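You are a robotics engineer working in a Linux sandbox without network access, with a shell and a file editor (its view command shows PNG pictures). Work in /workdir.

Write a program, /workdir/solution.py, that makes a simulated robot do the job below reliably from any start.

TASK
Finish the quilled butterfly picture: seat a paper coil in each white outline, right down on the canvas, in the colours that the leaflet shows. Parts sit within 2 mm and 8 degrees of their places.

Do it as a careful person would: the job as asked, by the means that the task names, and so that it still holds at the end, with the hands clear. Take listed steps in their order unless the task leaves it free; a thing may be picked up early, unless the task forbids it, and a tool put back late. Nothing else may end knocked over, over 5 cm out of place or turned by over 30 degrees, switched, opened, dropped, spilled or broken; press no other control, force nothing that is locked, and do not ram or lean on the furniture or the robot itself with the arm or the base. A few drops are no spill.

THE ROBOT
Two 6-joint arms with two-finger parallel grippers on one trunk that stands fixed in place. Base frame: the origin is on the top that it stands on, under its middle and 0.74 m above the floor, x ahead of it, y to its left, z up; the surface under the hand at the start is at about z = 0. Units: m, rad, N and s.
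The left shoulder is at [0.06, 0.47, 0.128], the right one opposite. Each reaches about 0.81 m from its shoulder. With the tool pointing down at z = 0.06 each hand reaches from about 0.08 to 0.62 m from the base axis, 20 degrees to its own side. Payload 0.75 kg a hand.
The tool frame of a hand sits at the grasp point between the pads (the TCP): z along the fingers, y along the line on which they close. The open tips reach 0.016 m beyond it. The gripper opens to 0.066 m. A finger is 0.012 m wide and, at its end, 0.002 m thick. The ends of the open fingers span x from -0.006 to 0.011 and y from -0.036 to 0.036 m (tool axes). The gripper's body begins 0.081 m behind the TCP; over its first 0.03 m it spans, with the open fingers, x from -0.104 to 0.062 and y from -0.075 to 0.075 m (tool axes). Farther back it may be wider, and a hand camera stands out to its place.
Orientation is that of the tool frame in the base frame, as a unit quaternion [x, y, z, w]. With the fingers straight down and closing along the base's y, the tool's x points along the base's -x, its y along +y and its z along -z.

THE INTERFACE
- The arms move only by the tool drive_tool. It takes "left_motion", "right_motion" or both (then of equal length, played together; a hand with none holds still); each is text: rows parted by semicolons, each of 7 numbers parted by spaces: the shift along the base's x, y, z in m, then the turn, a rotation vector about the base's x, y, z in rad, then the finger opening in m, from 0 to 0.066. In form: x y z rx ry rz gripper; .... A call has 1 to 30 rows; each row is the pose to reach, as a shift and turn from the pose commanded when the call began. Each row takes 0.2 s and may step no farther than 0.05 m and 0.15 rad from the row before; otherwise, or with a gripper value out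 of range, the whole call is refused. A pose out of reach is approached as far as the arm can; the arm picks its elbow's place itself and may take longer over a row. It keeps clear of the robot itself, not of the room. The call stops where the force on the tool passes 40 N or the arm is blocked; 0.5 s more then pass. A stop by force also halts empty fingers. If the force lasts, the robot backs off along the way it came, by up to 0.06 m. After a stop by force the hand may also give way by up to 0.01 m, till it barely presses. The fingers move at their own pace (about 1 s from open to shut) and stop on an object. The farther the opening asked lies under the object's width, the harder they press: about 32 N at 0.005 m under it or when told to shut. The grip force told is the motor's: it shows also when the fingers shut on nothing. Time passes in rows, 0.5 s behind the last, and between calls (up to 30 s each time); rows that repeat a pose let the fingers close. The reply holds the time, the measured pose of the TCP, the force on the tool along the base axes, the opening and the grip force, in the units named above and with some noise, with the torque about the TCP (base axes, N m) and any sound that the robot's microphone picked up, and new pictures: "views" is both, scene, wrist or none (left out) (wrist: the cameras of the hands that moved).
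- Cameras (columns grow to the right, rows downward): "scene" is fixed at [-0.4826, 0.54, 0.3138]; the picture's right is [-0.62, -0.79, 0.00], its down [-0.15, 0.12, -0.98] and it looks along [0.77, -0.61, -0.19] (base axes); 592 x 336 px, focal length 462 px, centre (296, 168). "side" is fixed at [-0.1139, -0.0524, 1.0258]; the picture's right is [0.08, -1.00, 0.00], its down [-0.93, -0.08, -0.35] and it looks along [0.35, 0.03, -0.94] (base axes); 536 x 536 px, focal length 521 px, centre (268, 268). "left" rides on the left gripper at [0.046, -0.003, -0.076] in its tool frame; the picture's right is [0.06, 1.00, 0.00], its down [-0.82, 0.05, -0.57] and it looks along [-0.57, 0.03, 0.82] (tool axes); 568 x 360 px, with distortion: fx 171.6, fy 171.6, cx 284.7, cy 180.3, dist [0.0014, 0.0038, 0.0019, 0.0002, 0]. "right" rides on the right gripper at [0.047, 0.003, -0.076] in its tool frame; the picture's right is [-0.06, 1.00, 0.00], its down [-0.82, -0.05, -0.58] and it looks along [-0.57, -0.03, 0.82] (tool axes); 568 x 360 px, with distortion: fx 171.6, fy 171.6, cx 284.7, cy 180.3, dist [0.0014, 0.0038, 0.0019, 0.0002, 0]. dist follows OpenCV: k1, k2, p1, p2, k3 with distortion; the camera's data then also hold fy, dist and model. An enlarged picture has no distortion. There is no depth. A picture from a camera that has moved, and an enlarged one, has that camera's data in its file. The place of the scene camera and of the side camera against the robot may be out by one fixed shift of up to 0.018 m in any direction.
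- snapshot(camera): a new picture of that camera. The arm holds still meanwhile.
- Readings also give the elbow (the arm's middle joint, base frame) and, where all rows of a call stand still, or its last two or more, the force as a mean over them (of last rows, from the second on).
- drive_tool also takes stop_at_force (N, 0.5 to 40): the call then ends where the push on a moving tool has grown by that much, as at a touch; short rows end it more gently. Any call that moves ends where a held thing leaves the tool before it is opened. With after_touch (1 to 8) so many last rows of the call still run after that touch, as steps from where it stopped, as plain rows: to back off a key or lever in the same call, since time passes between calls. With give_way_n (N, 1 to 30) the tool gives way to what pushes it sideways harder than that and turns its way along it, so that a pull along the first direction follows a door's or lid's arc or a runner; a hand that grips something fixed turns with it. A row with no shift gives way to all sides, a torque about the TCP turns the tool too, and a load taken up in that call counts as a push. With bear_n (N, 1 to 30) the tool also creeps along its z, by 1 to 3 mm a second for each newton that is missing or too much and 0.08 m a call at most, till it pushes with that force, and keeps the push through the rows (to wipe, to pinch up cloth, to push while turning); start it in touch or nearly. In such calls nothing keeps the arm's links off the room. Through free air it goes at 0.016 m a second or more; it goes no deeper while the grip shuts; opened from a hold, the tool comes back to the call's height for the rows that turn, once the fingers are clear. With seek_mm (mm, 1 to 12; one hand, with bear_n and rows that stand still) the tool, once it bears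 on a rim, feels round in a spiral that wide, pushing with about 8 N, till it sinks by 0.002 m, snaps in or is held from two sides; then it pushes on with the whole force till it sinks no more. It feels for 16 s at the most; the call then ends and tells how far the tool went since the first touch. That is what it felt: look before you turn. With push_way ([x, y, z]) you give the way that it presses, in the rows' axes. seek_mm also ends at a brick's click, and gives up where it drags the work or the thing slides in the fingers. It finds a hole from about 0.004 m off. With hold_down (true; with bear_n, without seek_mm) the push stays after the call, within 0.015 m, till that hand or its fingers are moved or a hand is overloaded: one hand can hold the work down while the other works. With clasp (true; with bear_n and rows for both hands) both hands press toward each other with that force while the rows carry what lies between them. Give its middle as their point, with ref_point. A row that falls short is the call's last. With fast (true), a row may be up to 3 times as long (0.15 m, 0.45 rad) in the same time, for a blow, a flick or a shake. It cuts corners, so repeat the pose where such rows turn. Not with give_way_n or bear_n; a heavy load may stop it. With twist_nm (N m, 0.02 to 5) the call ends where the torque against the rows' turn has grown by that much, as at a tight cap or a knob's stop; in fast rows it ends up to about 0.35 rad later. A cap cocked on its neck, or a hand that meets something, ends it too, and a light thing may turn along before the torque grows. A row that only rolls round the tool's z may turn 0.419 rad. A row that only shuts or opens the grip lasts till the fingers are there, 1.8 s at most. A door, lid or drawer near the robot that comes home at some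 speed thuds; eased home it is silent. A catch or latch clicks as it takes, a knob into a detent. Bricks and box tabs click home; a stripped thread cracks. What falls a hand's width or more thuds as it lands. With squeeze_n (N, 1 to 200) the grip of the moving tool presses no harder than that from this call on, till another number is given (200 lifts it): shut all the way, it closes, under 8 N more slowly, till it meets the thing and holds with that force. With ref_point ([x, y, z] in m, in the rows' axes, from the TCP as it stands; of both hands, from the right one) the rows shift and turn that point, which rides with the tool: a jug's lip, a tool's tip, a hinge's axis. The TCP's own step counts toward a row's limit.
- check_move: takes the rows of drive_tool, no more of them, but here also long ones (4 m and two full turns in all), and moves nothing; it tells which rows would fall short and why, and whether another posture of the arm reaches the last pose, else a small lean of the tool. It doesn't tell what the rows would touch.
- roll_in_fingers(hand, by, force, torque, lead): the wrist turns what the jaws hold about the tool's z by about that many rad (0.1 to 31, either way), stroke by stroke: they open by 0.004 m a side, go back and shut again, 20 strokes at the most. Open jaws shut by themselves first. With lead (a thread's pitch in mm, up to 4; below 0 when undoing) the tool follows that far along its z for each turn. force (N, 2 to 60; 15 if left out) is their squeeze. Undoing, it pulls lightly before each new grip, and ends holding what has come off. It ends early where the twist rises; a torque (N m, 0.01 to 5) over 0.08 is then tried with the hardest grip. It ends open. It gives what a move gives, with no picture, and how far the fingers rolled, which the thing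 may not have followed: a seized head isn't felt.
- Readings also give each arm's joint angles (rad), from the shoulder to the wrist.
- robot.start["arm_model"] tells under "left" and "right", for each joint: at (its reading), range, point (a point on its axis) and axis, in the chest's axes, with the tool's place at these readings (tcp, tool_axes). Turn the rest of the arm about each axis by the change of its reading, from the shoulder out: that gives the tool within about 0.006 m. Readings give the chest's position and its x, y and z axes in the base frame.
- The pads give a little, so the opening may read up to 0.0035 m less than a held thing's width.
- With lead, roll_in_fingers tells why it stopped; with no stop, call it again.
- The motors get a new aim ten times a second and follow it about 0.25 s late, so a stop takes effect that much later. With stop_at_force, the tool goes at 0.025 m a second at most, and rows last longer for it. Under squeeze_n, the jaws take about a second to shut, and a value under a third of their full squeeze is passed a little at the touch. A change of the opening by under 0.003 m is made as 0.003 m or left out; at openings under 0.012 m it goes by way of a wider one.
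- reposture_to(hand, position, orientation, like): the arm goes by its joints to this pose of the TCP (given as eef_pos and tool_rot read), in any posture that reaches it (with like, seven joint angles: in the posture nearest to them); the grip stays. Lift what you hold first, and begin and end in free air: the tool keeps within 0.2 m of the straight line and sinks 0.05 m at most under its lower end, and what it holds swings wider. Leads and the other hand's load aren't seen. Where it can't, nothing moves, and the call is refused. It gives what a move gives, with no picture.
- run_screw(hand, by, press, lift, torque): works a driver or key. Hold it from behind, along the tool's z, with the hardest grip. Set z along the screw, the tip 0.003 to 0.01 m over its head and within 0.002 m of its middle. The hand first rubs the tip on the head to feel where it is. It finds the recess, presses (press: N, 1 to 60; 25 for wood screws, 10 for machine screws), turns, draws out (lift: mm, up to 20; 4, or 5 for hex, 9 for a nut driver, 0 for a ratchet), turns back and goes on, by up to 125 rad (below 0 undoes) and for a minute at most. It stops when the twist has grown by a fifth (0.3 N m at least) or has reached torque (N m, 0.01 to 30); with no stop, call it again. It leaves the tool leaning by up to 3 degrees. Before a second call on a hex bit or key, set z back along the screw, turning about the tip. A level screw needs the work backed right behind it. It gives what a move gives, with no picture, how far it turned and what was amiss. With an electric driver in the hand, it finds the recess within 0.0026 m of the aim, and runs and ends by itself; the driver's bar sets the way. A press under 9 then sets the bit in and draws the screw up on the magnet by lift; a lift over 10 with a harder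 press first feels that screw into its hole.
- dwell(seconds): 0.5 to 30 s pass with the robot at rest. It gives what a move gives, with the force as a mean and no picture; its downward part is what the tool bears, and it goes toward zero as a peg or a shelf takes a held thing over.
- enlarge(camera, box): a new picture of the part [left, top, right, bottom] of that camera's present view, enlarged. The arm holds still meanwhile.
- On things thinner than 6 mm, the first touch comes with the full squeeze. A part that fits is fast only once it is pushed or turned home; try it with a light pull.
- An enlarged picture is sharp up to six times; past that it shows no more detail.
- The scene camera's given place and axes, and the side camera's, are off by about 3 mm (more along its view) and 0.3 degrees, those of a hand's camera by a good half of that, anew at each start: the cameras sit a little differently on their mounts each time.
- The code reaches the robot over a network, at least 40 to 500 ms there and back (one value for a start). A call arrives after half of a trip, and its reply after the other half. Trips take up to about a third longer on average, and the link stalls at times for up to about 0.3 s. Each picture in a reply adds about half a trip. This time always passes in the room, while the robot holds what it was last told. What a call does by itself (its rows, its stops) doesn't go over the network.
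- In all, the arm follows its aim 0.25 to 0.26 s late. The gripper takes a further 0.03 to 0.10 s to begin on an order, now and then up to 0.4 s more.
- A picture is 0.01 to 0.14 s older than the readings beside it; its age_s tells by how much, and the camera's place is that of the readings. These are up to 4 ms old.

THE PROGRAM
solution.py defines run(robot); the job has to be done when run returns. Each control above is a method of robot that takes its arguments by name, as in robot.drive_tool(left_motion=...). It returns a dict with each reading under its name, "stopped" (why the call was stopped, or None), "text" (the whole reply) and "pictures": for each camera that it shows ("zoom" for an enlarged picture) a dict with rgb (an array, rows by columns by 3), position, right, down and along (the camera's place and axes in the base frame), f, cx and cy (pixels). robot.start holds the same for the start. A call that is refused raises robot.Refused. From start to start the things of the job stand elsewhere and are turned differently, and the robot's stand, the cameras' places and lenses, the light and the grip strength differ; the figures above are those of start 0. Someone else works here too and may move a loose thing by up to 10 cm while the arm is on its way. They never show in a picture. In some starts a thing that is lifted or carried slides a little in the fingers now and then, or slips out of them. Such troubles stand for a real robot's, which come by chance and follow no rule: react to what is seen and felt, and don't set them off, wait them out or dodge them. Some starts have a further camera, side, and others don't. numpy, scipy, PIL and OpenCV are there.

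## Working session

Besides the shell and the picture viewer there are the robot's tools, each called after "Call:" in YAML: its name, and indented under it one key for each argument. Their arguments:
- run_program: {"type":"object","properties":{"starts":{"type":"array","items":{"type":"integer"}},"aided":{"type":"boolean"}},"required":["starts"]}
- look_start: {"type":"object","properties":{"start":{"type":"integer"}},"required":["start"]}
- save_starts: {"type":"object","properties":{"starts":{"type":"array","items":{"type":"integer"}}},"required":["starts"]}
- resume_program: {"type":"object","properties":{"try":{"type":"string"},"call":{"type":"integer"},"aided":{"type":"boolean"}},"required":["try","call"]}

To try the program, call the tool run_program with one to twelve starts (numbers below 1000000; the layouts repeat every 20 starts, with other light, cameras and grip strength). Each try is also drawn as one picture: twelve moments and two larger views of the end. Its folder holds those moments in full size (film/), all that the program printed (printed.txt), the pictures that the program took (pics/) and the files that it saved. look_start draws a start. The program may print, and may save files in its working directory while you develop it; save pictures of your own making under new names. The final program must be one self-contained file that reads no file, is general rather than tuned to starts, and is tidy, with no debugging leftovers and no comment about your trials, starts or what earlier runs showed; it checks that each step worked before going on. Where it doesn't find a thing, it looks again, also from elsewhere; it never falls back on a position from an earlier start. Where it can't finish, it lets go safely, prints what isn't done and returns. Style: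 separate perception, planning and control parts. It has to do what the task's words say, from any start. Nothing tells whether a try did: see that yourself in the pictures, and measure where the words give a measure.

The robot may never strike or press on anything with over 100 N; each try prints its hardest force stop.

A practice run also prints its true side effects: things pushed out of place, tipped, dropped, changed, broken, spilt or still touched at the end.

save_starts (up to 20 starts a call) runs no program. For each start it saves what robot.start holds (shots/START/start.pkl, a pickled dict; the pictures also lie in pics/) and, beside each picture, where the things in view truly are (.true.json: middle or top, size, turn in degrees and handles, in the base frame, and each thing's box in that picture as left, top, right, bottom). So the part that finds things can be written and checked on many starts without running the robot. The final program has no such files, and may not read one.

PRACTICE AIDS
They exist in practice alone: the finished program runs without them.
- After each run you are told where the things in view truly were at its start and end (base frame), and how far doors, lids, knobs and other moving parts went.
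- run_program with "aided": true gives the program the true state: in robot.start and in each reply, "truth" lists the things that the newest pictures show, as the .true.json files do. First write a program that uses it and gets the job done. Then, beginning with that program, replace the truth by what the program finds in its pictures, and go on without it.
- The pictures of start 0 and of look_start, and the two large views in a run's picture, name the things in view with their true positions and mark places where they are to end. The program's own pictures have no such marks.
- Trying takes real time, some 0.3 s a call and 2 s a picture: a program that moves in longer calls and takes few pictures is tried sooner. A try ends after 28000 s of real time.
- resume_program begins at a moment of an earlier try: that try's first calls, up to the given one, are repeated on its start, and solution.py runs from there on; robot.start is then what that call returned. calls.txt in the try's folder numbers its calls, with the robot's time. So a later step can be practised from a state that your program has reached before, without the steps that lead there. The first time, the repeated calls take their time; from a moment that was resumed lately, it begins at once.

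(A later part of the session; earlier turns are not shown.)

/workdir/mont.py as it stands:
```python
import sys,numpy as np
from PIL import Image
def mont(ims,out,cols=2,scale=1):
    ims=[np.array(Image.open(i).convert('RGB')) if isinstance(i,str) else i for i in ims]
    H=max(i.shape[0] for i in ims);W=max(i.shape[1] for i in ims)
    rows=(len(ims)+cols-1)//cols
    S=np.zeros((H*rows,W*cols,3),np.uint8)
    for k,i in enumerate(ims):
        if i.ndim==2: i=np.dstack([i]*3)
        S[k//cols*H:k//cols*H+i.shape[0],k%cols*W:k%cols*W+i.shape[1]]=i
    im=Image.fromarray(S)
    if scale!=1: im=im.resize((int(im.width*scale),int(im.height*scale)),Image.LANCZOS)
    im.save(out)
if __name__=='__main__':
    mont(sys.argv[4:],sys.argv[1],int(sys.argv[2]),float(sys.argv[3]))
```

View /workdir/v/a.png

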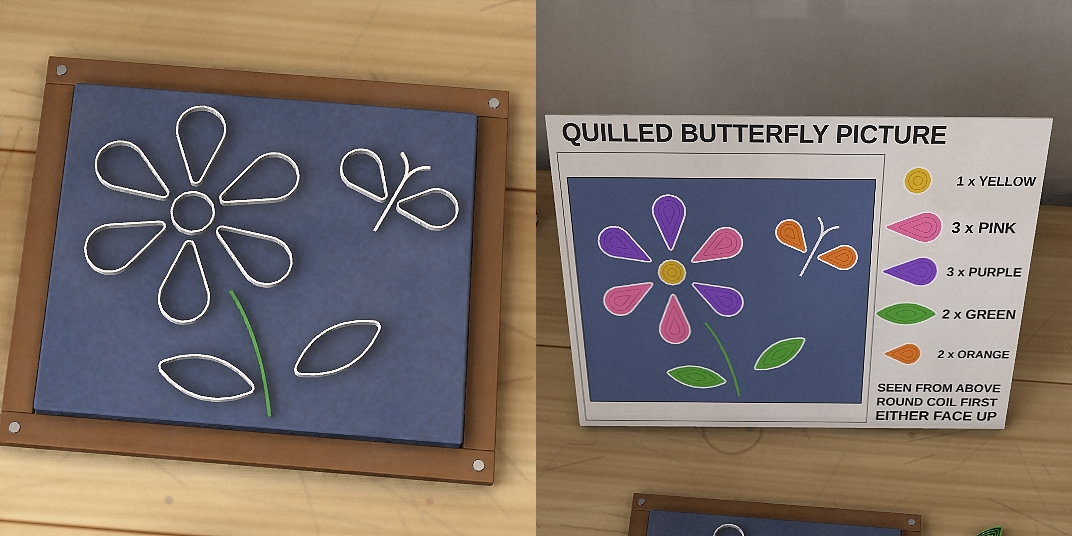

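View /workdir/v/b.png

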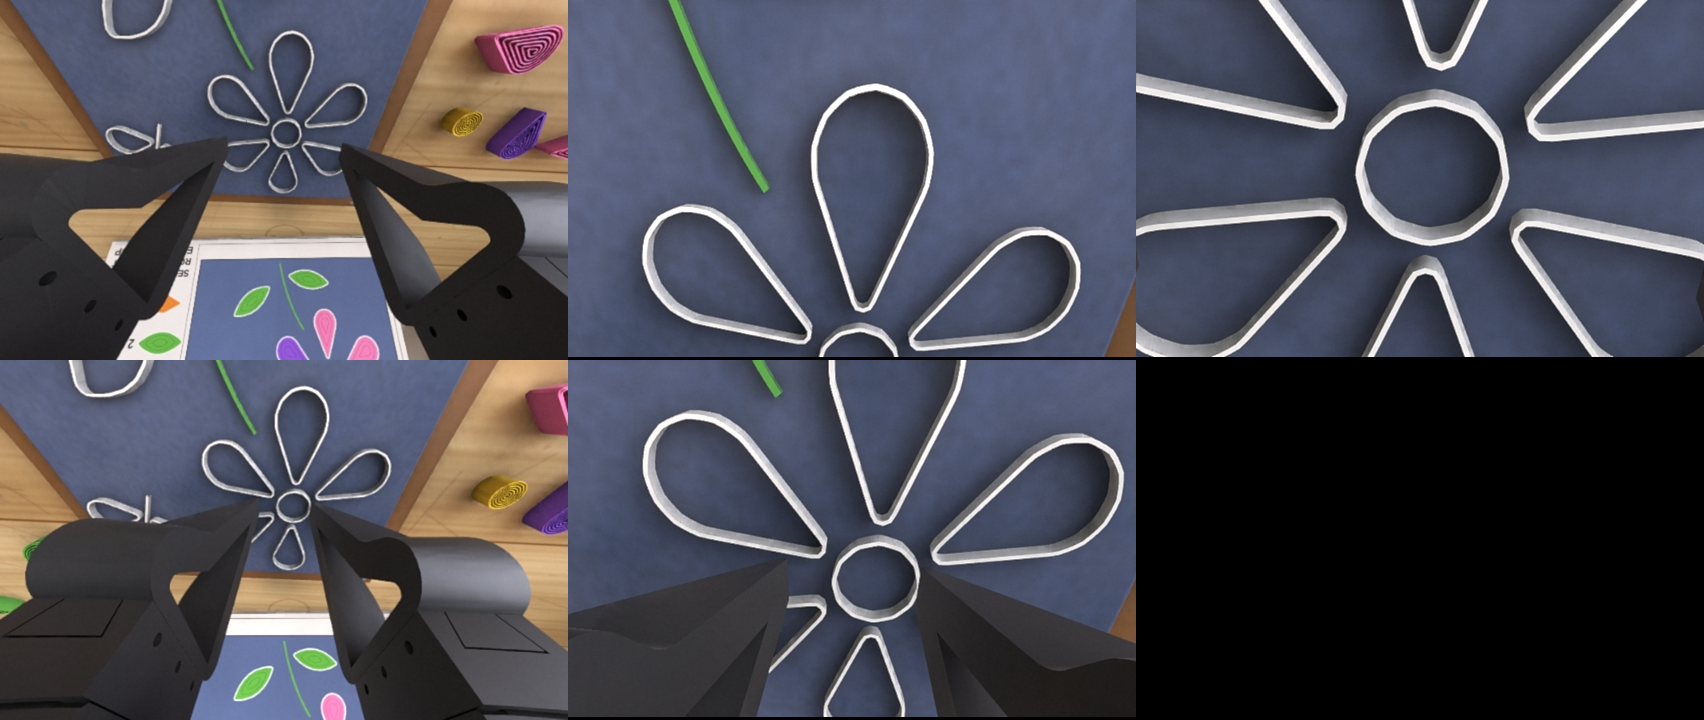

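View /workdir/runs/002_start0/film.png

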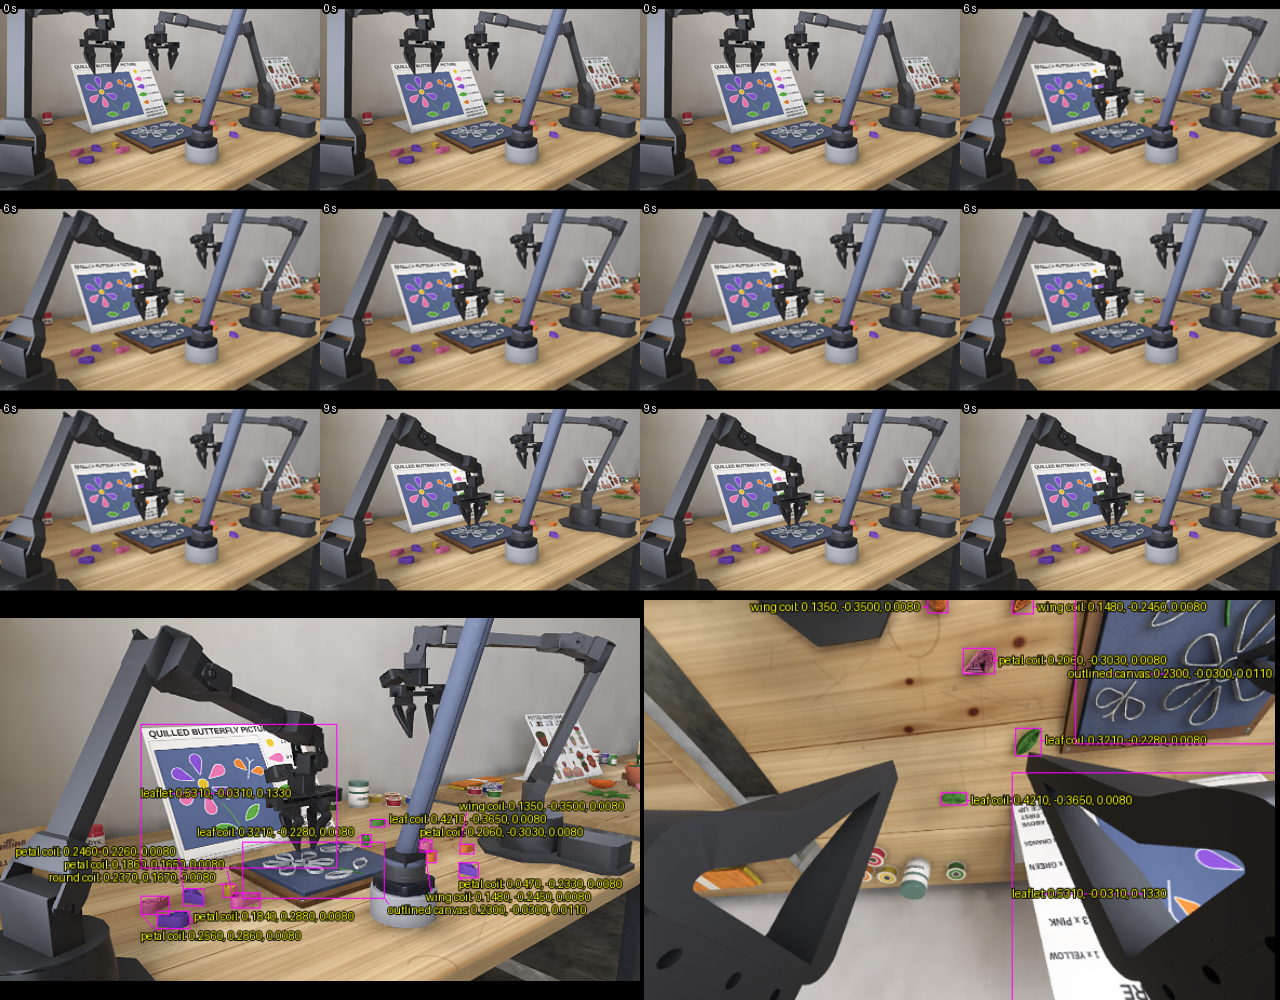

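```bash
cd /workdir; cat > rect.py <<'E'
import pickle,json,glob,numpy as np,cv2
from mont import mont
def proj(p,X):
    d=X-p['position']; x=d@p['right'];y=d@p['down'];z=d@p['along']
    return np.stack([p['cx']+p['f']*x/z,p['cy']+p['f']*y/z],-1)
A=[];B=[]
for s in range(20):
    d=pickle.load(open(f'shots/{s}/start.pkl','rb'))
    T={t['name']:t for f in glob.glob(f'shots/{s}/pics/*.true.json') for t in json.load(open(f))['things']}
    p=d['pictures']['side']
    c=T['outlined canvas']['centre']
    u,v=np.meshgrid(np.linspace(-.15,.15,260),np.linspace(-.13,.13,225))
    X=np.stack([c[0]-v,c[1]-u,0*u+.02],-1)
    m=proj(p,X).astype(np.float32)
    A.append(cv2.remap(p['rgb'],m[...,0],m[...,1],cv2.INTER_CUBIC))
    L=T['leaflet'];c=np.array(L['centre']);a=np.radians(L['yaw'])
    ex=np.array([np.cos(a),np.sin(a),0]);ey=np.array([-np.sin(a),np.cos(a),0])
    up=ey*np.sin(.5)+np.array([0,0,1])*np.cos(.5)
    u,v=np.meshgrid(np.linspace(-.22,.12,260),np.linspace(-.15,.15,225))
    X=c-ey*.02+u[...,None]*ex-v[...,None]*up
    best=None
    cam='scene' if s in (0,1,2,4,8,11,15) else 'side'
    p=d['pictures'][cam]
    m=proj(p,X).astype(np.float32)
    B.append(cv2.remap(p['rgb'],m[...,0],m[...,1],cv2.INTER_CUBIC))
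mont(A,'v/a.png',5);mont(B,'v/b.png',5)
E
python3 rect.py
```

```text
(no output)
```

View /workdir/v/a.png

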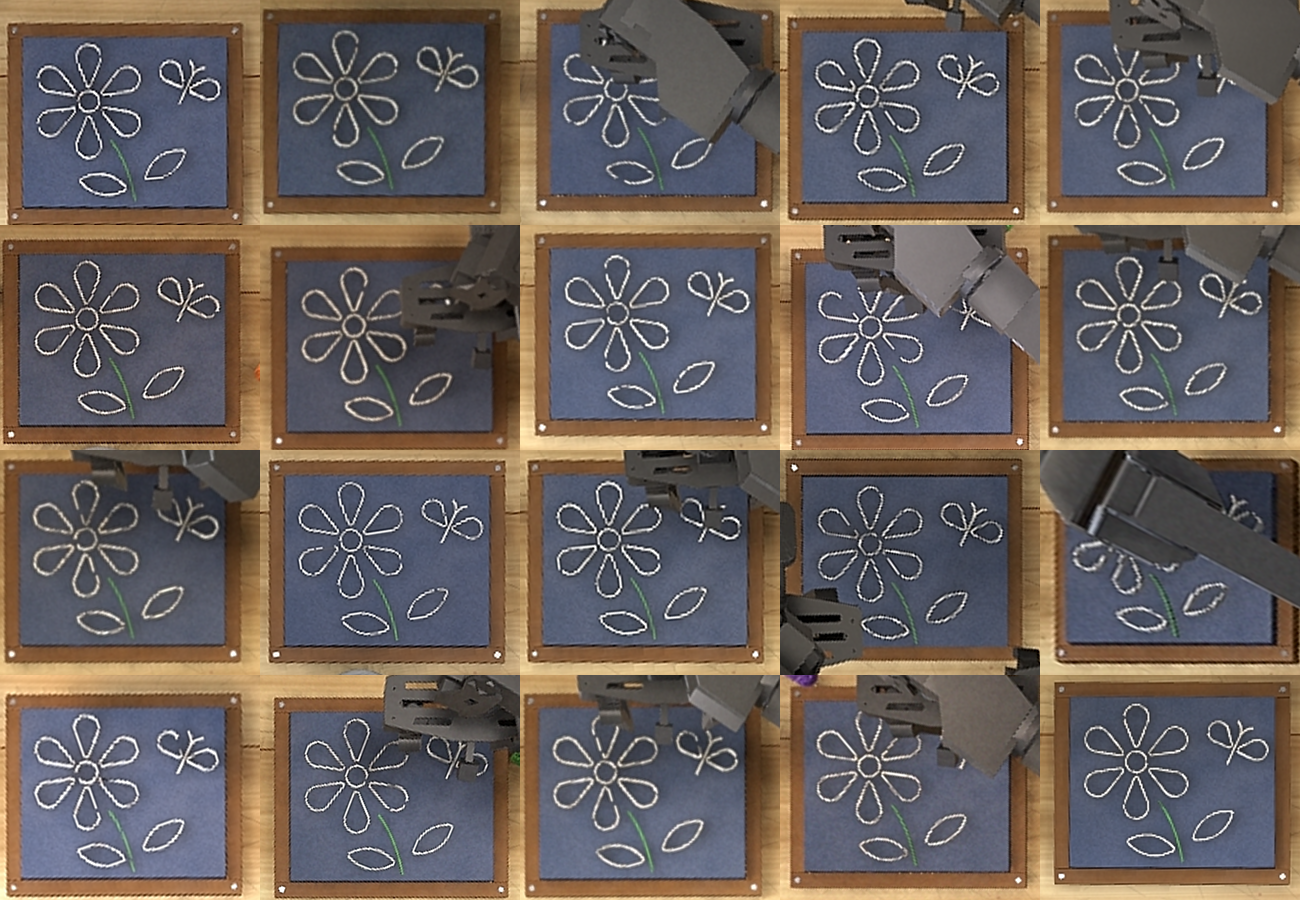

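View /workdir/v/b.png

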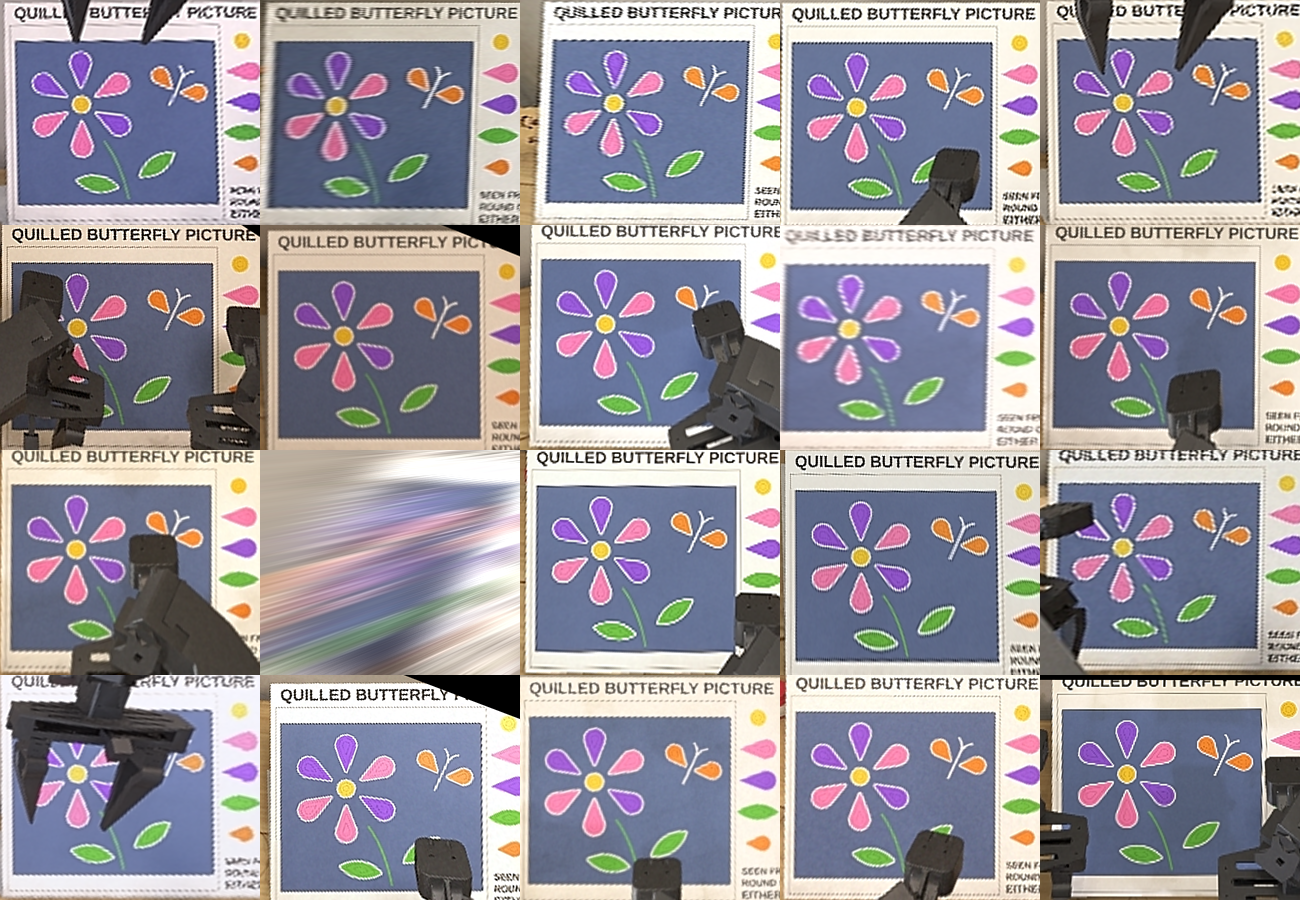

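```bash
cd /workdir; cat > exp_head.py <<'E'
import numpy as np, pickle, time
from scipy.spatial.transform import Rotation as R
LOG=[]
class X:
    def __init__(s,robot):
        s.r=robot; st=robot.start
        s.p={h:np.array(st[h+'_eef_pos']) for h in('left','right')}
        s.R={h:R.from_quat(st[h+'_tool_rot']) for h in('left','right')}
        s.g={h:0.066 for h in('left','right')}
        LOG.append(dict(tag='start',r=st))
    def log(s,tag,r,h=None):
        LOG.append(dict(tag=tag,r=r,h=h,p={k:v.copy() for k,v in s.p.items()},q={k:v.as_quat() for k,v in s.R.items()}))
        return r
    def path(s,h,poses,tag='',g=None,**kw):
        if g is not None: s.g[h]=g
        rows=[list(p-s.p[h])+list((Q*s.R[h].inv()).as_rotvec())+[s.g[h]] for p,Q in poses]
        kw.setdefault('views','none')
        r=s.r.drive_tool(**{h+'_motion':';'.join(' '.join('%.6f'%v for v in x) for x in rows)},**kw)
        s.p[h],s.R[h]=np.array(poses[-1][0],float),poses[-1][1]
        if r['stopped']: print('STOP',tag,r['stopped'])
        return s.log(tag,r,h)
    def go(s,h,p,Q=None,hold=0,step=0.04,tag='',**kw):
        p=np.array(p,float);Q=Q if Q is not None else s.R[h]
        dr=(Q*s.R[h].inv()).as_rotvec();dp=p-s.p[h]
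        n=int(max(1,np.ceil(np.linalg.norm(dp)/step),np.ceil(np.linalg.norm(dr)/0.14)))
        P=[(s.p[h]+dp*(i+1)/n,R.from_rotvec(dr*(i+1)/n)*s.R[h]) for i in range(n)]
        P+=[P[-1]]*hold
        while len(P)>30:
            s.path(h,P[:30],tag+'_part',g=kw.get('g'));P=P[30:]
        return s.path(h,P,tag,**kw)
    def by(s,h,d,**kw): return s.go(h,s.p[h]+np.array(d),**kw)
    def dwell(s,t,tag='dwell',h=None): return s.log(tag,s.r.dwell(seconds=t),h)
    def zoom(s,cam,box,tag='zoom'): return s.log(tag,s.r.enlarge(camera=cam,box=box),cam)
    def snap(s,cam,tag='snap'): return s.log(tag,s.r.snapshot(camera=cam),cam)
    def save(s): pickle.dump(LOG,open('log.pkl','wb'))
def down(yaw): return R.from_euler('z',yaw)*R.from_quat([0,1,0,0])
E
cat exp_head.py - > solution.py <<'E'
def run(robot):
    x=X(robot);h='left'
    try:
        x.by('right',[-0.05,-0.2,0])
        x.go(h,[0.25,0.02,0.08],down(0),tag='over')
        for i in range(6): x.dwell(0.5,h=h)
        for i in range(4): x.dwell(3,h=h)
        for ax in range(3):
            d=np.eye(3)[ax]*0.001
            for sg,n in((1,10),(-1,16),(1,6)):
                for i in range(n): x.by(h,sg*d,tag=f'step{ax}')
        c=x.p[h].copy()
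        rng=np.random.default_rng(0)
        for k in range(6):
            x.go(h,c+rng.normal(size=3)*0.015,tag='away')
            x.go(h,c,tag='back')
            P=[]
            for i,a in enumerate([8,7,6,5,4.2,3.4,2.7,2,1.3,.6,0]):
                P.append((c+np.array([.6,.6,1])*a*1e-3*(-1)**i,down(0)))
            x.path(h,P,'dither')
            x.dwell(2,h=h)
    finally: x.save()
E
```

```text
(no output)
```

Call:
run_program:
  starts: [0]

```text
start 0: the program ran to its end; ended at 153 s after 132 calls; force stops 0; side effects: none; picture: runs/003_start0/film.png
truly, at the start (base frame, m): round coil middle [0.237, 0.167, 0.008], turned 118.0 degrees; petal coil middle [0.256, 0.286, 0.008], turned 100.0 degrees; petal coil middle [0.184, 0.288, 0.008], turned -119.0 degrees; petal coil middle [0.047, -0.233, 0.008], turned -14.0 degrees; petal coil middle [0.186, 0.165, 0.008], turned 78.0 degrees; petal coil middle [0.206, -0.303, 0.008], turned 108.0 degrees; petal coil middle [0.246, 0.226, 0.008], turned 13.0 degrees; leaf coil middle [0.321, -0.228, 0.008], turned 139.0 degrees; leaf coil middle [0.421, -0.365, 0.008], turned -98.0 degrees; wing coil middle [0.148, -0.245, 0.008], turned 134.0 degrees; wing coil middle [0.135, -0.35, 0.008], turned 63.0 degrees; leaflet middle [0.531, -0.031, 0.133], turned -86.0 degrees; outlined canvas middle [0.23, -0.03, 0.011], turned -90.0 degrees; dye tub middle [0.66, 0.27, 0.027], turned -105.0 degrees
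truly, at the end (base frame, m): round coil middle [0.237, 0.167, 0.008], turned 118.0 degrees; petal coil middle [0.256, 0.286, 0.008], turned 100.0 degrees; petal coil middle [0.184, 0.288, 0.008], turned -119.0 degrees; petal coil middle [0.047, -0.233, 0.008], turned -14.0 degrees; petal coil middle [0.186, 0.165, 0.008], turned 78.0 degrees; petal coil middle [0.206, -0.303, 0.008], turned 108.0 degrees; petal coil middle [0.246, 0.226, 0.008], turned 13.0 degrees; leaf coil middle [0.321, -0.228, 0.008], turned 139.0 degrees; leaf coil middle [0.421, -0.365, 0.008], turned -98.0 degrees; wing coil middle [0.148, -0.245, 0.008], turned 134.0 degrees; wing coil middle [0.135, -0.35, 0.008], turned 63.0 degrees; outlined canvas middle [0.23, -0.03, 0.011], turned -90.0 degrees; leaflet middle [0.531, -0.031, 0.133], turned -86.0 degrees; varnish tub middle [0.63, -0.49, 0.04], turned -90.0 degrees; ribbon reel middle [0.65, -0.39, 0.011], turned -90.0 degrees
```

```bash
cd /workdir; cat > showlog.py <<'E'
import pickle,sys,numpy as np,glob
from scipy.spatial.transform import Rotation as R
np.set_printoptions(precision=1,suppress=True,linewidth=200,floatmode='fixed')
d=sorted(glob.glob('runs/*'))[-1] if len(sys.argv)<2 else sys.argv[1]
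L=pickle.load(open(d+'/log.pkl','rb'))
for e in L[1:]:
    h=e['h'];r=e['r']
    if not h or h+'_eef_pos' not in r: continue
    p=np.array(r[h+'_eef_pos'])
    print(e['tag'],r['time'],e['p'][h]*1e3,(p-e['p'][h])*1e3,np.degrees((R.from_quat(r[h+'_tool_rot'])*R.from_quat(e['q'][h]).inv()).as_rotvec()),np.array(r[h+'_force']),r[h+'_finger_gap'],r[h+'_grip_force'])
E
python3 showlog.py | cut -c1-100
```

```text
 1.8 [ 282.4 -322.2  254.5] [1.8 1.1 3.1] [ 0.1  0.1 -0.0] [6.5 3.6 3.5] 0.0659 0.0
over 3.7 [250.0  20.0  80.0] [-2.7  6.8  0.9] [ 0.7  0.0 -0.3] [-4.5  9.5 -1.4] 0.0659 0.1
dwell 4.9 [250.0  20.0  80.0] [-2.6  5.8  0.5] [ 0.5 -0.1 -0.3] [-3.4  9.1 -1.2] 0.0659 0.2
dwell 6.0 [250.0  20.0  80.0] [-2.5  5.4  0.7] [ 0.5 -0.1 -0.3] [-2.9  9.0 -0.4] 0.0659 0.0
dwell 7.2 [250.0  20.0  80.0] [-2.3  5.0  0.6] [ 0.3 -0.2 -0.3] [-2.9  7.7  0.7] 0.0659 0.1
dwell 8.3 [250.0  20.0  80.0] [-2.2  4.7  0.7] [ 0.3 -0.2 -0.3] [-2.5  6.5  0.0] 0.0659 0.1
dwell 9.5 [250.0  20.0  80.0] [-2.1  4.5  0.8] [ 0.3 -0.2 -0.3] [-2.9  7.1  0.5] 0.0659 0.1
dwell 10.7 [250.0  20.0  80.0] [-2.1  4.3  0.8] [ 0.3 -0.2 -0.3] [-2.6  5.7  0.0] 0.0659 0.1
dwell 14.3 [250.0  20.0  80.0] [-2.3  3.8  0.8] [ 0.3 -0.3 -0.3] [-2.5  4.4 -0.3] 0.0659 0.0
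dwell 18.0 [250.0  20.0  80.0] [-2.2  3.4  0.7] [ 0.2 -0.3 -0.3] [-1.4  3.2  0.3] 0.0659 0.0
dwell 21.6 [250.0  20.0  80.0] [-2.0  3.1  0.6] [ 0.2 -0.3 -0.3] [-1.4  2.7  0.9] 0.0659 0.1
dwell 25.3 [250.0  20.0  80.0] [-2.0  2.9  0.3] [ 0.2 -0.3 -0.3] [-1.2  3.2  0.9] 0.0659 0.0
step0 26.2 [251.0  20.0  80.0] [-2.9  2.9  0.3] [ 0.2 -0.3 -0.3] [-2.1  4.4 -0.3] 0.0659 0.1
step0 27.1 [252.0  20.0  80.0] [-3.4  3.0  0.3] [ 0.2 -0.3 -0.3] [-2.7  5.8 -0.1] 0.0659 0.1
step0 27.9 [253.0  20.0  80.0] [-3.4  3.2  0.3] [ 0.2 -0.3 -0.2] [-5.9 11.1 -1.9] 0.0659 0.0
step0 28.8 [254.0  20.0  80.0] [-3.2  3.3  0.3] [ 0.2 -0.3 -0.2] [-5.6 10.9 -1.5] 0.0659 0.1
step0 29.7 [255.0  20.0  80.0] [-3.1  3.2 -0.1] [ 0.2 -0.3 -0.2] [-4.7 10.1 -2.0] 0.0659 0.0
step0 30.5 [256.0  20.0  80.0] [-3.0  3.1 -0.0] [ 0.2 -0.3 -0.1] [-5.4 11.0 -2.3] 0.0659 0.1
step0 31.4 [257.0  20.0  80.0] [-3.8  3.0  0.1] [ 0.1 -0.3 -0.1] [-5.4  9.8 -1.9] 0.0659 0.0
step0 32.3 [258.0  20.0  80.0] [-3.2  3.0 -0.2] [ 0.2 -0.3 -0.1] [-5.3 11.3 -1.6] 0.0659 0.1
step0 33.1 [259.0  20.0  80.0] [-2.8  3.4  0.6] [ 0.1 -0.3 -0.1] [-5.1 10.7 -1.7] 0.0659 0.0
step0 34.0 [260.0  20.0  80.0] [-2.8  3.4  0.8] [ 0.1 -0.3 -0.1] [-4.6  8.3 -1.2] 0.0659 0.1
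step0 34.9 [259.0  20.0  80.0] [-1.7  3.3  0.8] [ 0.1 -0.3 -0.1] [-4.1  6.3 -0.1] 0.0659 0.1
step0 35.8 [258.0  20.0  80.0] [-0.7  3.3  0.9] [ 0.1 -0.3 -0.1] [-1.2  5.1 -0.4] 0.0659 0.0
step0 36.6 [257.0  20.0  80.0] [-0.7  2.8  0.7] [ 0.1 -0.5 -0.3] [-1.5  2.9 -1.3] 0.0659 0.0
step0 37.5 [256.0  20.0  80.0] [0.1 2.7 0.7] [ 0.1 -0.5 -0.3] [-0.3  0.6  1.3] 0.0659 0.1
step0 38.4 [255.0  20.0  80.0] [-0.5  2.1  0.5] [ 0.1 -0.5 -0.3] [ 0.4 -2.0  1.6] 0.0659 0.0
step0 39.2 [254.0  20.0  80.0] [0.3 2.2 0.3] [ 0.2 -0.3 -0.3] [ 0.5 -1.1  1.2] 0.0659 0.0
step0 40.1 [253.0  20.0  80.0] [0.2 2.0 0.1] [ 0.2 -0.3 -0.3] [ 3.0 -6.0  3.2] 0.0659 0.0
step0 41.0 [252.0  20.0  80.0] [ 0.1  2.0 -0.5] [ 0.3 -0.3 -0.3] [ 2.4 -5.2  1.6] 0.0659 0.0
step0 41.9 [251.0  20.0  80.0] [ 0.1  1.9 -1.1] [ 0.3 -0.3 -0.3] [ 2.6 -6.5  2.8] 0.0659 0.1
step0 42.7 [250.0  20.0  80.0] [-0.5  2.0 -2.0] [ 0.3 -0.3 -0.3] [ 3.6 -6.3  3.0] 0.0659 0.1
step0 43.6 [249.0  20.0  80.0] [-0.5  2.1 -2.8] [ 0.5 -0.2 -0.3] [ 2.7 -6.9  2.7] 0.0659 0.0
step0 44.5 [248.0  20.0  80.0] [ 0.0  2.0 -3.0] [ 0.5 -0.2 -0.3] [ 1.5 -4.2  0.6] 0.0659 0.0
step0 45.3 [247.0  20.0  80.0] [-0.1  2.4 -4.0] [ 0.6 -0.2 -0.2] [ 3.4 -6.5  2.0] 0.0659 0.1
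step0 46.2 [246.0  20.0  80.0] [-0.9  1.7 -4.4] [ 0.7 -0.2 -0.2] [ 3.0 -7.2  1.5] 0.0659 0.0
step0 47.1 [245.0  20.0  80.0] [-0.1  1.9 -4.5] [ 0.7 -0.1 -0.2] [ 3.3 -7.5  1.9] 0.0659 0.0
step0 48.0 [244.0  20.0  80.0] [-0.1  2.5 -5.1] [ 0.8 -0.1 -0.3] [ 4.1 -9.3  1.2] 0.0659 0.1
step0 48.8 [245.0  20.0  80.0] [-1.2  2.6 -5.2] [ 0.8 -0.1 -0.3] [ 2.6 -4.1  1.3] 0.0659 0.1
step0 49.7 [246.0  20.0  80.0] [-2.2  2.6 -5.2] [ 0.8 -0.1 -0.3] [ 1.2 -3.6 -0.4] 0.0659 0.1
step0 50.6 [247.0  20.0  80.0] [-3.2  2.6 -5.2] [ 0.8 -0.1 -0.3] [-1.4  3.3 -1.1] 0.0659 0.1
step0 51.4 [248.0  20.0  80.0] [-3.3  2.7 -5.1] [ 0.8 -0.1 -0.2] [-0.1 -1.2 -0.7] 0.0659 0.0
step0 52.3 [249.0  20.0  80.0] [-2.9  3.3 -5.3] [ 0.8 -0.1 -0.2] [-1.3  4.0 -1.2] 0.0659 0.1
step0 53.2 [250.0  20.0  80.0] [-2.7  3.5 -4.9] [ 0.8 -0.1 -0.2] [-2.0  4.8 -1.1] 0.0659 0.0
step1 54.0 [250.0  21.0  80.0] [-2.5  2.5 -4.8] [ 0.8 -0.1 -0.2] [ 1.3 -3.9  0.0] 0.0659 0.1
step1 54.9 [250.0  22.0  80.0] [-2.5  1.6 -4.8] [ 0.8 -0.1 -0.2] [ 0.9 -3.0  1.2] 0.0659 0.1
step1 55.8 [250.0  23.0  80.0] [-2.3  1.4 -5.6] [ 0.9 -0.1 -0.2] [ 3.3 -6.6  2.6] 0.0659 0.0
step1 56.7 [250.0  24.0  80.0] [-2.2  1.4 -6.8] [ 1.0  0.0 -0.2] [ 2.6 -9.4  0.6] 0.0659 0.1
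step1 57.5 [250.0  25.0  80.0] [-2.0  1.7 -8.2] [ 1.1  0.1 -0.2] [  3.4 -10.4   1.6] 0.0659 0.1
step1 58.4 [250.0  26.0  80.0] [-2.2  1.5 -9.1] [ 1.3  0.1 -0.2] [  4.6 -10.2   0.6] 0.0659 0.0
step1 59.3 [250.0  27.0  80.0] [ -2.6   1.7 -11.0] [ 1.4  0.2 -0.2] [  4.5 -11.4   0.3] 0.0659 0.1
step1 60.1 [250.0  28.0  80.0] [ -2.4   1.0 -11.0] [ 1.4  0.2 -0.2] [  4.1 -11.0   0.5] 0.0659 0.0
step1 61.0 [250.0  29.0  80.0] [ -2.5   1.8 -12.7] [ 1.6  0.3 -0.2] [  4.9 -11.5  -0.4] 0.0659 0.1
step1 61.9 [250.0  30.0  80.0] [ -1.8   2.0 -12.3] [ 1.6  0.3 -0.2] [  4.3 -11.6  -0.1] 0.0659 0.1
step1 62.8 [250.0  29.0  80.0] [ -1.8   3.2 -12.3] [ 1.6  0.3 -0.2] [  4.0 -10.4  -0.3] 0.0659 0.1
step1 63.6 [250.0  28.0  80.0] [ -1.8   4.3 -12.2] [ 1.6  0.3 -0.2] [ 1.9 -3.4 -1.0] 0.0659 0.0
step1 64.5 [250.0  27.0  80.0] [ -1.8   5.2 -11.9] [ 1.6  0.2 -0.2] [-0.4  2.5 -3.0] 0.0659 0.2
step1 65.4 [250.0  26.0  80.0] [ -1.8   5.6 -11.4] [ 1.5  0.2 -0.2] [-1.4  4.9 -4.0] 0.0659 0.1
step1 66.2 [250.0  25.0  80.0] [ -1.7   5.7 -10.0] [ 1.3  0.1 -0.2] [-2.3  5.0 -3.9] 0.0659 0.0
step1 67.1 [250.0  24.0  80.0] [-1.3  5.3 -8.5] [ 1.1  0.0 -0.2] [-2.5  6.2 -3.5] 0.0659 0.0
step1 68.0 [250.0  23.0  80.0] [-1.1  4.9 -6.3] [ 0.9  0.0 -0.3] [-2.8  8.0 -2.2] 0.0659 0.1
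step1 68.9 [250.0  22.0  80.0] [-1.5  5.6 -6.0] [ 0.9 -0.1 -0.3] [-3.7  8.9 -2.4] 0.0659 0.1
step1 69.7 [250.0  21.0  80.0] [-1.0  4.6 -3.3] [ 0.6 -0.2 -0.3] [-4.3  9.8 -3.3] 0.0659 0.1
step1 70.6 [250.0  20.0  80.0] [-1.2  4.1 -1.9] [ 0.3 -0.3 -0.3] [-4.5 11.3 -2.1] 0.0659 0.0
step1 71.5 [250.0  19.0  80.0] [-1.0  4.1 -0.6] [ 0.2 -0.5 -0.3] [-3.1 10.7 -1.7] 0.0659 0.2
step1 72.3 [250.0  18.0  80.0] [-0.9  4.1  0.6] [ 0.2 -0.5 -0.3] [-4.2 11.1 -2.1] 0.0659 0.2
step1 73.2 [250.0  17.0  80.0] [-1.2  4.7  0.4] [ 0.2 -0.5 -0.3] [-4.4 10.9 -2.0] 0.0659 0.1
step1 74.1 [250.0  16.0  80.0] [-0.9  4.4  0.1] [ 0.2 -0.5 -0.3] [-3.8 10.8 -2.8] 0.0659 0.1
step1 75.0 [250.0  15.0  80.0] [-1.0  4.9 -0.3] [ 0.2 -0.5 -0.3] [-4.1 10.6 -1.4] 0.0659 0.1
step1 75.8 [250.0  14.0  80.0] [-0.8  3.9  0.1] [ 0.2 -0.5 -0.3] [-3.7 11.9 -2.3] 0.0659 0.0
step1 76.7 [250.0  15.0  80.0] [-0.7  2.7  0.2] [ 0.1 -0.5 -0.3] [-1.1  4.4 -0.2] 0.0659 0.1
step1 77.6 [250.0  16.0  80.0] [-0.7  1.7  0.1] [ 0.1 -0.5 -0.3] [ 0.9 -1.4  1.6] 0.0659 0.1
step1 78.4 [250.0  17.0  80.0] [-0.8  0.8 -0.1] [ 0.2 -0.5 -0.3] [ 1.9 -5.1  2.6] 0.0659 0.0
step1 79.3 [250.0  18.0  80.0] [-1.4  1.6 -2.8] [ 0.5 -0.3 -0.2] [ 2.6 -6.2  2.5] 0.0659 0.0
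step1 80.2 [250.0  19.0  80.0] [-1.8  1.7 -4.2] [ 0.7 -0.2 -0.3] [ 2.9 -7.8  2.7] 0.0659 0.1
step1 81.0 [250.0  20.0  80.0] [-1.9  1.0 -4.4] [ 0.7 -0.1 -0.3] [ 3.1 -6.3  1.0] 0.0659 0.0
step2 81.9 [250.0  20.0  81.0] [-1.9  1.1 -5.5] [ 0.7 -0.1 -0.3] [ 2.6 -6.7  1.1] 0.0659 0.1
step2 82.8 [250.0  20.0  82.0] [-1.9  1.2 -6.6] [ 0.8 -0.1 -0.3] [ 2.4 -4.7  0.5] 0.0659 0.0
step2 83.7 [250.0  20.0  83.0] [-1.9  1.5 -7.6] [ 0.8 -0.1 -0.3] [ 1.5 -5.3  0.5] 0.0659 0.0
step2 84.5 [250.0  20.0  84.0] [-2.0  1.8 -8.6] [ 0.9 -0.1 -0.3] [ 1.2 -2.4 -2.0] 0.0659 0.1
step2 85.4 [250.0  20.0  85.0] [-2.1  2.3 -9.7] [ 1.0  0.0 -0.3] [ 0.9 -2.7 -1.8] 0.0659 0.0
step2 86.3 [250.0  20.0  86.0] [ -2.3   2.8 -10.5] [ 1.1  0.0 -0.3] [-1.0  1.5 -2.6] 0.0659 0.0
step2 87.1 [250.0  20.0  87.0] [ -2.4   3.1 -11.2] [ 1.3  0.0 -0.3] [-0.1  0.3 -2.6] 0.0659 0.0
step2 88.0 [250.0  20.0  88.0] [ -2.7   3.8 -11.9] [ 1.4  0.1 -0.2] [-1.7  3.9 -3.5] 0.0659 0.1
step2 88.9 [250.0  20.0  89.0] [ -2.7   4.0 -12.6] [ 1.5  0.2 -0.3] [-0.7  0.3 -3.6] 0.0659 0.0
step2 89.8 [250.0  20.0  90.0] [ -2.8   4.2 -12.2] [ 1.6  0.2 -0.3] [-1.6  4.5 -3.2] 0.0659 0.0
step2 90.6 [250.0  20.0  89.0] [ -2.7   4.0 -10.8] [ 1.5  0.2 -0.3] [-1.0  2.5 -2.8] 0.0659 0.0
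step2 91.5 [250.0  20.0  88.0] [-2.7  3.9 -9.4] [ 1.5  0.2 -0.3] [ 2.2 -5.6  0.3] 0.0659 0.1
step2 92.4 [250.0  20.0  87.0] [-2.5  3.5 -8.4] [ 1.3  0.1 -0.3] [ 1.6 -5.5  0.8] 0.0659 0.1
step2 93.2 [250.0  20.0  86.0] [-2.2  3.2 -7.5] [ 1.1  0.1 -0.2] [ 1.2 -4.3  0.4] 0.0659 0.2
step2 94.1 [250.0  20.0  85.0] [-1.9  2.6 -6.6] [ 1.0  0.0 -0.2] [ 2.5 -7.1  1.0] 0.0659 0.0
step2 95.0 [250.0  20.0  84.0] [-1.8  2.5 -5.6] [ 1.0 -0.1 -0.2] [ 2.2 -5.6  2.1] 0.0659 0.0
step2 95.8 [250.0  20.0  83.0] [-1.6  2.1 -4.7] [ 0.8 -0.1 -0.2] [ 1.0 -5.1  1.5] 0.0659 0.1
step2 96.7 [250.0  20.0  82.0] [-1.3  1.5 -4.1] [ 0.7 -0.2 -0.2] [ 2.3 -8.5  1.1] 0.0659 0.1
step2 97.6 [250.0  20.0  81.0] [-1.3  1.5 -3.3] [ 0.7 -0.2 -0.2] [ 3.9 -6.5  1.7] 0.0659 0.0
step2 98.5 [250.0  20.0  80.0] [-1.0  1.4 -2.9] [ 0.6 -0.2 -0.2] [ 2.5 -7.2  3.0] 0.0659 0.0
step2 99.3 [250.0  20.0  79.0] [-0.9  1.3 -2.4] [ 0.5 -0.2 -0.2] [ 2.6 -6.6  3.2] 0.0659 0.0
step2 100.2 [250.0  20.0  78.0] [-1.4  2.3 -2.8] [ 0.6 -0.2 -0.2] [ 2.6 -6.4  2.5] 0.0659 0.1
step2 101.1 [250.0  20.0  77.0] [-1.3  2.0 -2.0] [ 0.5 -0.2 -0.2] [ 2.3 -6.0  1.8] 0.0659 0.0
step2 102.0 [250.0  20.0  76.0] [-1.2  1.9 -1.2] [ 0.3 -0.3 -0.2] [ 2.4 -6.0  3.0] 0.0659 0.1
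step2 102.8 [250.0  20.0  75.0] [-1.3  1.6 -0.6] [ 0.3 -0.3 -0.2] [ 1.4 -2.9  2.1] 0.0659 0.0
step2 103.7 [250.0  20.0  74.0] [-1.1  1.3  0.2] [ 0.3 -0.3 -0.2] [ 1.5 -3.7  1.8] 0.0659 0.1
step2 104.6 [250.0  20.0  75.0] [-1.1  1.9 -1.2] [ 0.5 -0.3 -0.2] [ 2.6 -5.8  2.8] 0.0659 0.1
step2 105.4 [250.0  20.0  76.0] [-1.1  2.0 -2.4] [ 0.5 -0.3 -0.2] [ 0.7 -2.0  0.6] 0.0659 0.0
step2 106.3 [250.0  20.0  77.0] [-1.2  2.1 -3.4] [ 0.5 -0.3 -0.2] [-0.2  0.5 -0.3] 0.0659 0.1
step2 107.2 [250.0  20.0  78.0] [-1.3  2.4 -4.4] [ 0.6 -0.2 -0.2] [-0.6  1.7 -1.6] 0.0659 0.0
step2 108.0 [250.0  20.0  79.0] [-1.5  2.9 -5.5] [ 0.6 -0.2 -0.2] [-0.4  0.0 -1.6] 0.0659 0.0
step2 108.9 [250.0  20.0  80.0] [-1.7  3.2 -6.4] [ 0.7 -0.2 -0.2] [ 0.3  0.0 -2.4] 0.0659 0.1
away 109.8 [251.9  18.0  89.6] [-3.3  4.4 -8.5] [ 1.1  0.0 -0.2] [-3.0  7.2 -4.0] 0.0659 0.0
back 110.7 [250.0  20.0  80.0] [-1.2  1.8 -2.3] [ 0.6 -0.2 -0.2] [ 3.1 -6.4  1.7] 0.0659 0.0
dither 113.5 [250.0  20.0  80.0] [-1.0  1.7 -3.5] [ 0.5 -0.2 -0.2] [ 2.2 -5.2  0.4] 0.0659 0.1
dwell 116.2 [250.0  20.0  80.0] [-1.2  2.0 -3.8] [ 0.6 -0.2 -0.2] [ 0.3 -2.1  1.3] 0.0659 0.1
away 117.1 [251.6  12.0  85.4] [-0.9  4.8 -0.6] [ 0.2 -0.3 -0.2] [-4.1 11.2 -2.3] 0.0659 0.1
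back 117.9 [250.0  20.0  80.0] [-1.2  1.5 -6.0] [ 0.9 -0.1 -0.2] [ 4.0 -8.3  1.0] 0.0659 0.0
dither 120.8 [250.0  20.0  80.0] [-1.2  2.0 -7.1] [ 0.9 -0.1 -0.2] [ 2.2 -3.6 -0.2] 0.0659 0.1
dwell 123.5 [250.0  20.0  80.0] [-1.3  2.2 -7.1] [ 0.9 -0.1 -0.2] [ 0.8 -3.1 -0.1] 0.0659 0.0
away 124.3 [269.6  34.2  69.4] [-2.4  1.4 -7.9] [ 1.1  0.1 -0.1] [ 3.7 -9.2  1.6] 0.0659 0.2
back 125.2 [250.0  20.0  80.0] [ -0.5   6.3 -11.2] [ 1.4  0.1 -0.3] [-2.0  4.8 -4.7] 0.0659 0.1
dither 128.1 [250.0  20.0  80.0] [-1.9  4.5 -8.9] [ 1.3  0.1 -0.3] [-2.0  3.4 -1.9] 0.0659 0.0
dwell 130.7 [250.0  20.0  80.0] [-1.6  4.0 -8.5] [ 1.3  0.0 -0.3] [-0.3  1.5 -1.2] 0.0659 0.1
away 131.6 [231.0  10.7  80.6] [-0.5  4.9 -6.8] [ 0.9 -0.1 -0.2] [-3.2  8.3 -1.8] 0.0659 0.0
back 132.5 [250.0  20.0  80.0] [-2.7  1.9 -6.1] [ 0.9 -0.1 -0.2] [ 2.5 -5.8  1.5] 0.0659 0.0
dither 135.3 [250.0  20.0  80.0] [-1.2  2.4 -5.9] [ 0.8 -0.1 -0.2] [ 2.6 -4.3  1.7] 0.0659 0.0
dwell 138.0 [250.0  20.0  80.0] [-1.3  2.6 -6.0] [ 0.8 -0.1 -0.2] [ 1.7 -3.2  0.5] 0.0659 0.2
away 138.9 [215.1  16.7  61.3] [-0.0  1.9 -6.6] [ 1.3 -0.1 -0.3] [ 2.3 -9.7  0.9] 0.0659 0.0
back 139.8 [250.0  20.0  80.0] [ -4.5   3.9 -10.0] [ 1.1  0.0 -0.2] [-2.6  6.6 -3.4] 0.0659 0.1
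dither 142.6 [250.0  20.0  80.0] [-2.3  4.5 -8.0] [ 1.3  0.0 -0.2] [-1.6  2.4 -2.0] 0.0659 0.0
dwell 145.3 [250.0  20.0  80.0] [-2.2  4.1 -7.5] [ 1.1  0.0 -0.2] [-0.7  0.9 -1.4] 0.0659 0.1
away 146.2 [239.0  11.8  75.3] [-1.0  5.5  0.2] [ 0.6 -0.2 -0.3] [-4.8 11.0 -0.4] 0.0659 0.0
back 147.0 [250.0  20.0  80.0] [-1.9  0.9 -4.5] [ 0.5 -0.2 -0.2] [ 2.7 -6.2  1.7] 0.0659 0.1
dither 149.9 [250.0  20.0  80.0] [-1.3  2.1 -5.4] [ 0.7 -0.2 -0.2] [ 1.6 -2.8 -0.6] 0.0659 0.0
dwell 152.6 [250.0  20.0  80.0] [-1.4  2.3 -5.4] [ 0.7 -0.2 -0.3] [ 0.6 -1.4  0.0] 0.0659 0.1
```

```bash
cd /workdir; python3 -c "import matplotlib; print(matplotlib.__version__)"; cat > kin.py <<'E'
import numpy as np
from scipy.spatial.transform import Rotation as R
J=[0,1,3,4,5,6]
class Kin:
    def __init__(s,st,h):
        m=st['arm_model'][h]
        s.q0=np.array(m['at'])[J];s.pt=np.array(m['point'])[J]+np.array(st['chest position']);a=np.array(m['axis'])[J];s.ax=a/np.linalg.norm(a,axis=1)[:,None]
        s.tcp=np.array(m['tcp'])+np.array(st['chest position']);s.R0=R.from_matrix(np.array(m['tool_axes']).T).as_matrix()
        s.range=np.array(m['range'])[J]
    def fk(s,q,jac=False):
        M=np.eye(3);t=np.zeros(3);P=[];A=[]
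        for i in range(6):
            P.append(M@s.pt[i]+t);A.append(M@s.ax[i])
            Ri=R.from_rotvec(s.ax[i]*(q[i]-s.q0[i])).as_matrix()
            t=t+M@(s.pt[i]-Ri@s.pt[i]);M=M@Ri
        p=M@s.tcp+t
        if jac:
            A=np.array(A);return p,M@s.R0,np.vstack([np.cross(A,p-np.array(P)).T,A.T])
        return p,M@s.R0
    def ik(s,p,M,q):
        q=np.array(q,float)
        for i in range(30):
            p1,M1,Jc=s.fk(q,True)
            e=np.r_[p-p1,R.from_matrix(M@M1.T).as_rotvec()]
            q+=np.linalg.solve(Jc.T@Jc+1e-8*np.eye(6),Jc.T@e)
            if np.abs(e).max()<1e-7:break
        return q
E
cat > plot.py <<'E'
import numpy as np,cv2
from PIL import Image
COL=[(200,0,0),(0,140,0),(0,0,220),(200,120,0),(150,0,150),(0,150,150)]
def plot(series,title='',W=560,H=260,line=True):
    im=np.full((H,W,3),255,np.uint8)
    xs=np.concatenate([np.asarray(s[0],float) for s in series]);ys=np.concatenate([np.asarray(s[1],float) for s in series])
    x0,x1,y0,y1=np.nanmin(xs),np.nanmax(xs),np.nanmin(ys),np.nanmax(ys)
    x1+=1e-9;y1+=1e-9
    f=lambda x,y:(int(45+(x-x0)/(x1-x0)*(W-55)),int(H-20-(y-y0)/(y1-y0)*(H-40)))
    def ticks(a,b):
        st=10**np.floor(np.log10((b-a)/3));st*= 5 if (b-a)/st>15 else 2 if (b-a)/st>7 else 1
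        return np.arange(np.ceil(a/st)*st,b,st)
    for t in ticks(y0,y1): cv2.line(im,f(x0,t),f(x1,t),(215,215,215));cv2.putText(im,'%.4g'%round(t,6),(0,f(x0,t)[1]+3),0,.35,(0,0,0))
    for t in ticks(x0,x1): cv2.line(im,f(t,y0),f(t,y1),(215,215,215));cv2.putText(im,'%.4g'%round(t,6),(f(t,y0)[0]-8,H-5),0,.35,(0,0,0))
    for k,s in enumerate(series):
        P=[f(a,b) for a,b in zip(*s[:2]) if np.isfinite(a+b)]
        if line:
            for a,b in zip(P,P[1:]): cv2.line(im,a,b,COL[k%6])
        for a in P: cv2.circle(im,a,1 if line else 2,COL[k%6],-1)
    cv2.putText(im,title,(50,12),0,.45,(0,0,0))
    return im
E
cat > an1.py <<'E'
import pickle,sys,numpy as np,glob
from kin import *;from plot import plot;from mont import mont
L=pickle.load(open(sys.argv[1]+'/log.pkl','rb'))
K=Kin(L[0]['r'],'left');h='left'
C=[];M=[];Q=[];T=[]
for e in L[2:]:
    r=e['r'];q=np.array(r[h+'_joint angles'])[J]
    C.append(K.ik(e['p'][h],R.from_quat(e['q'][h]).as_matrix(),q));M.append(K.ik(np.array(r[h+'_eef_pos']),R.from_quat(r[h+'_tool_rot']).as_matrix(),q));Q.append(q)
C,M,Q=map(np.array,(C,M,Q));n=np.arange(len(C))
print(np.abs(M-Q).max(0),(M-Q).mean(0))
mont([plot([(n,(C[:,j]-C[0,j])*1e3),(n,(M[:,j]-C[0,j])*1e3),(n,(Q[:,j]-C[0,j])*1e3)],f'j{j} cmd red, meas green',W=800,H=300) for j in range(6)],'v/a.png',2)
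E
python3 an1.py runs/003_start0
```

```text
[0.00204461 0.0028292  0.00366699 0.00239332 0.00423624 0.00256342] [ 2.31887092e-04  7.76326614e-05  1.26665843e-04 -1.94962160e-04
 -3.91567012e-04 -2.55436110e-04]Traceback (most recent call last):
  File "<string>", line 1, in <module>
    import matplotlib; print(matplotlib.__version__)
    ^^^^^^^^^^^^^^^^^
ModuleNotFoundError: No module named 'matplotlib'
```

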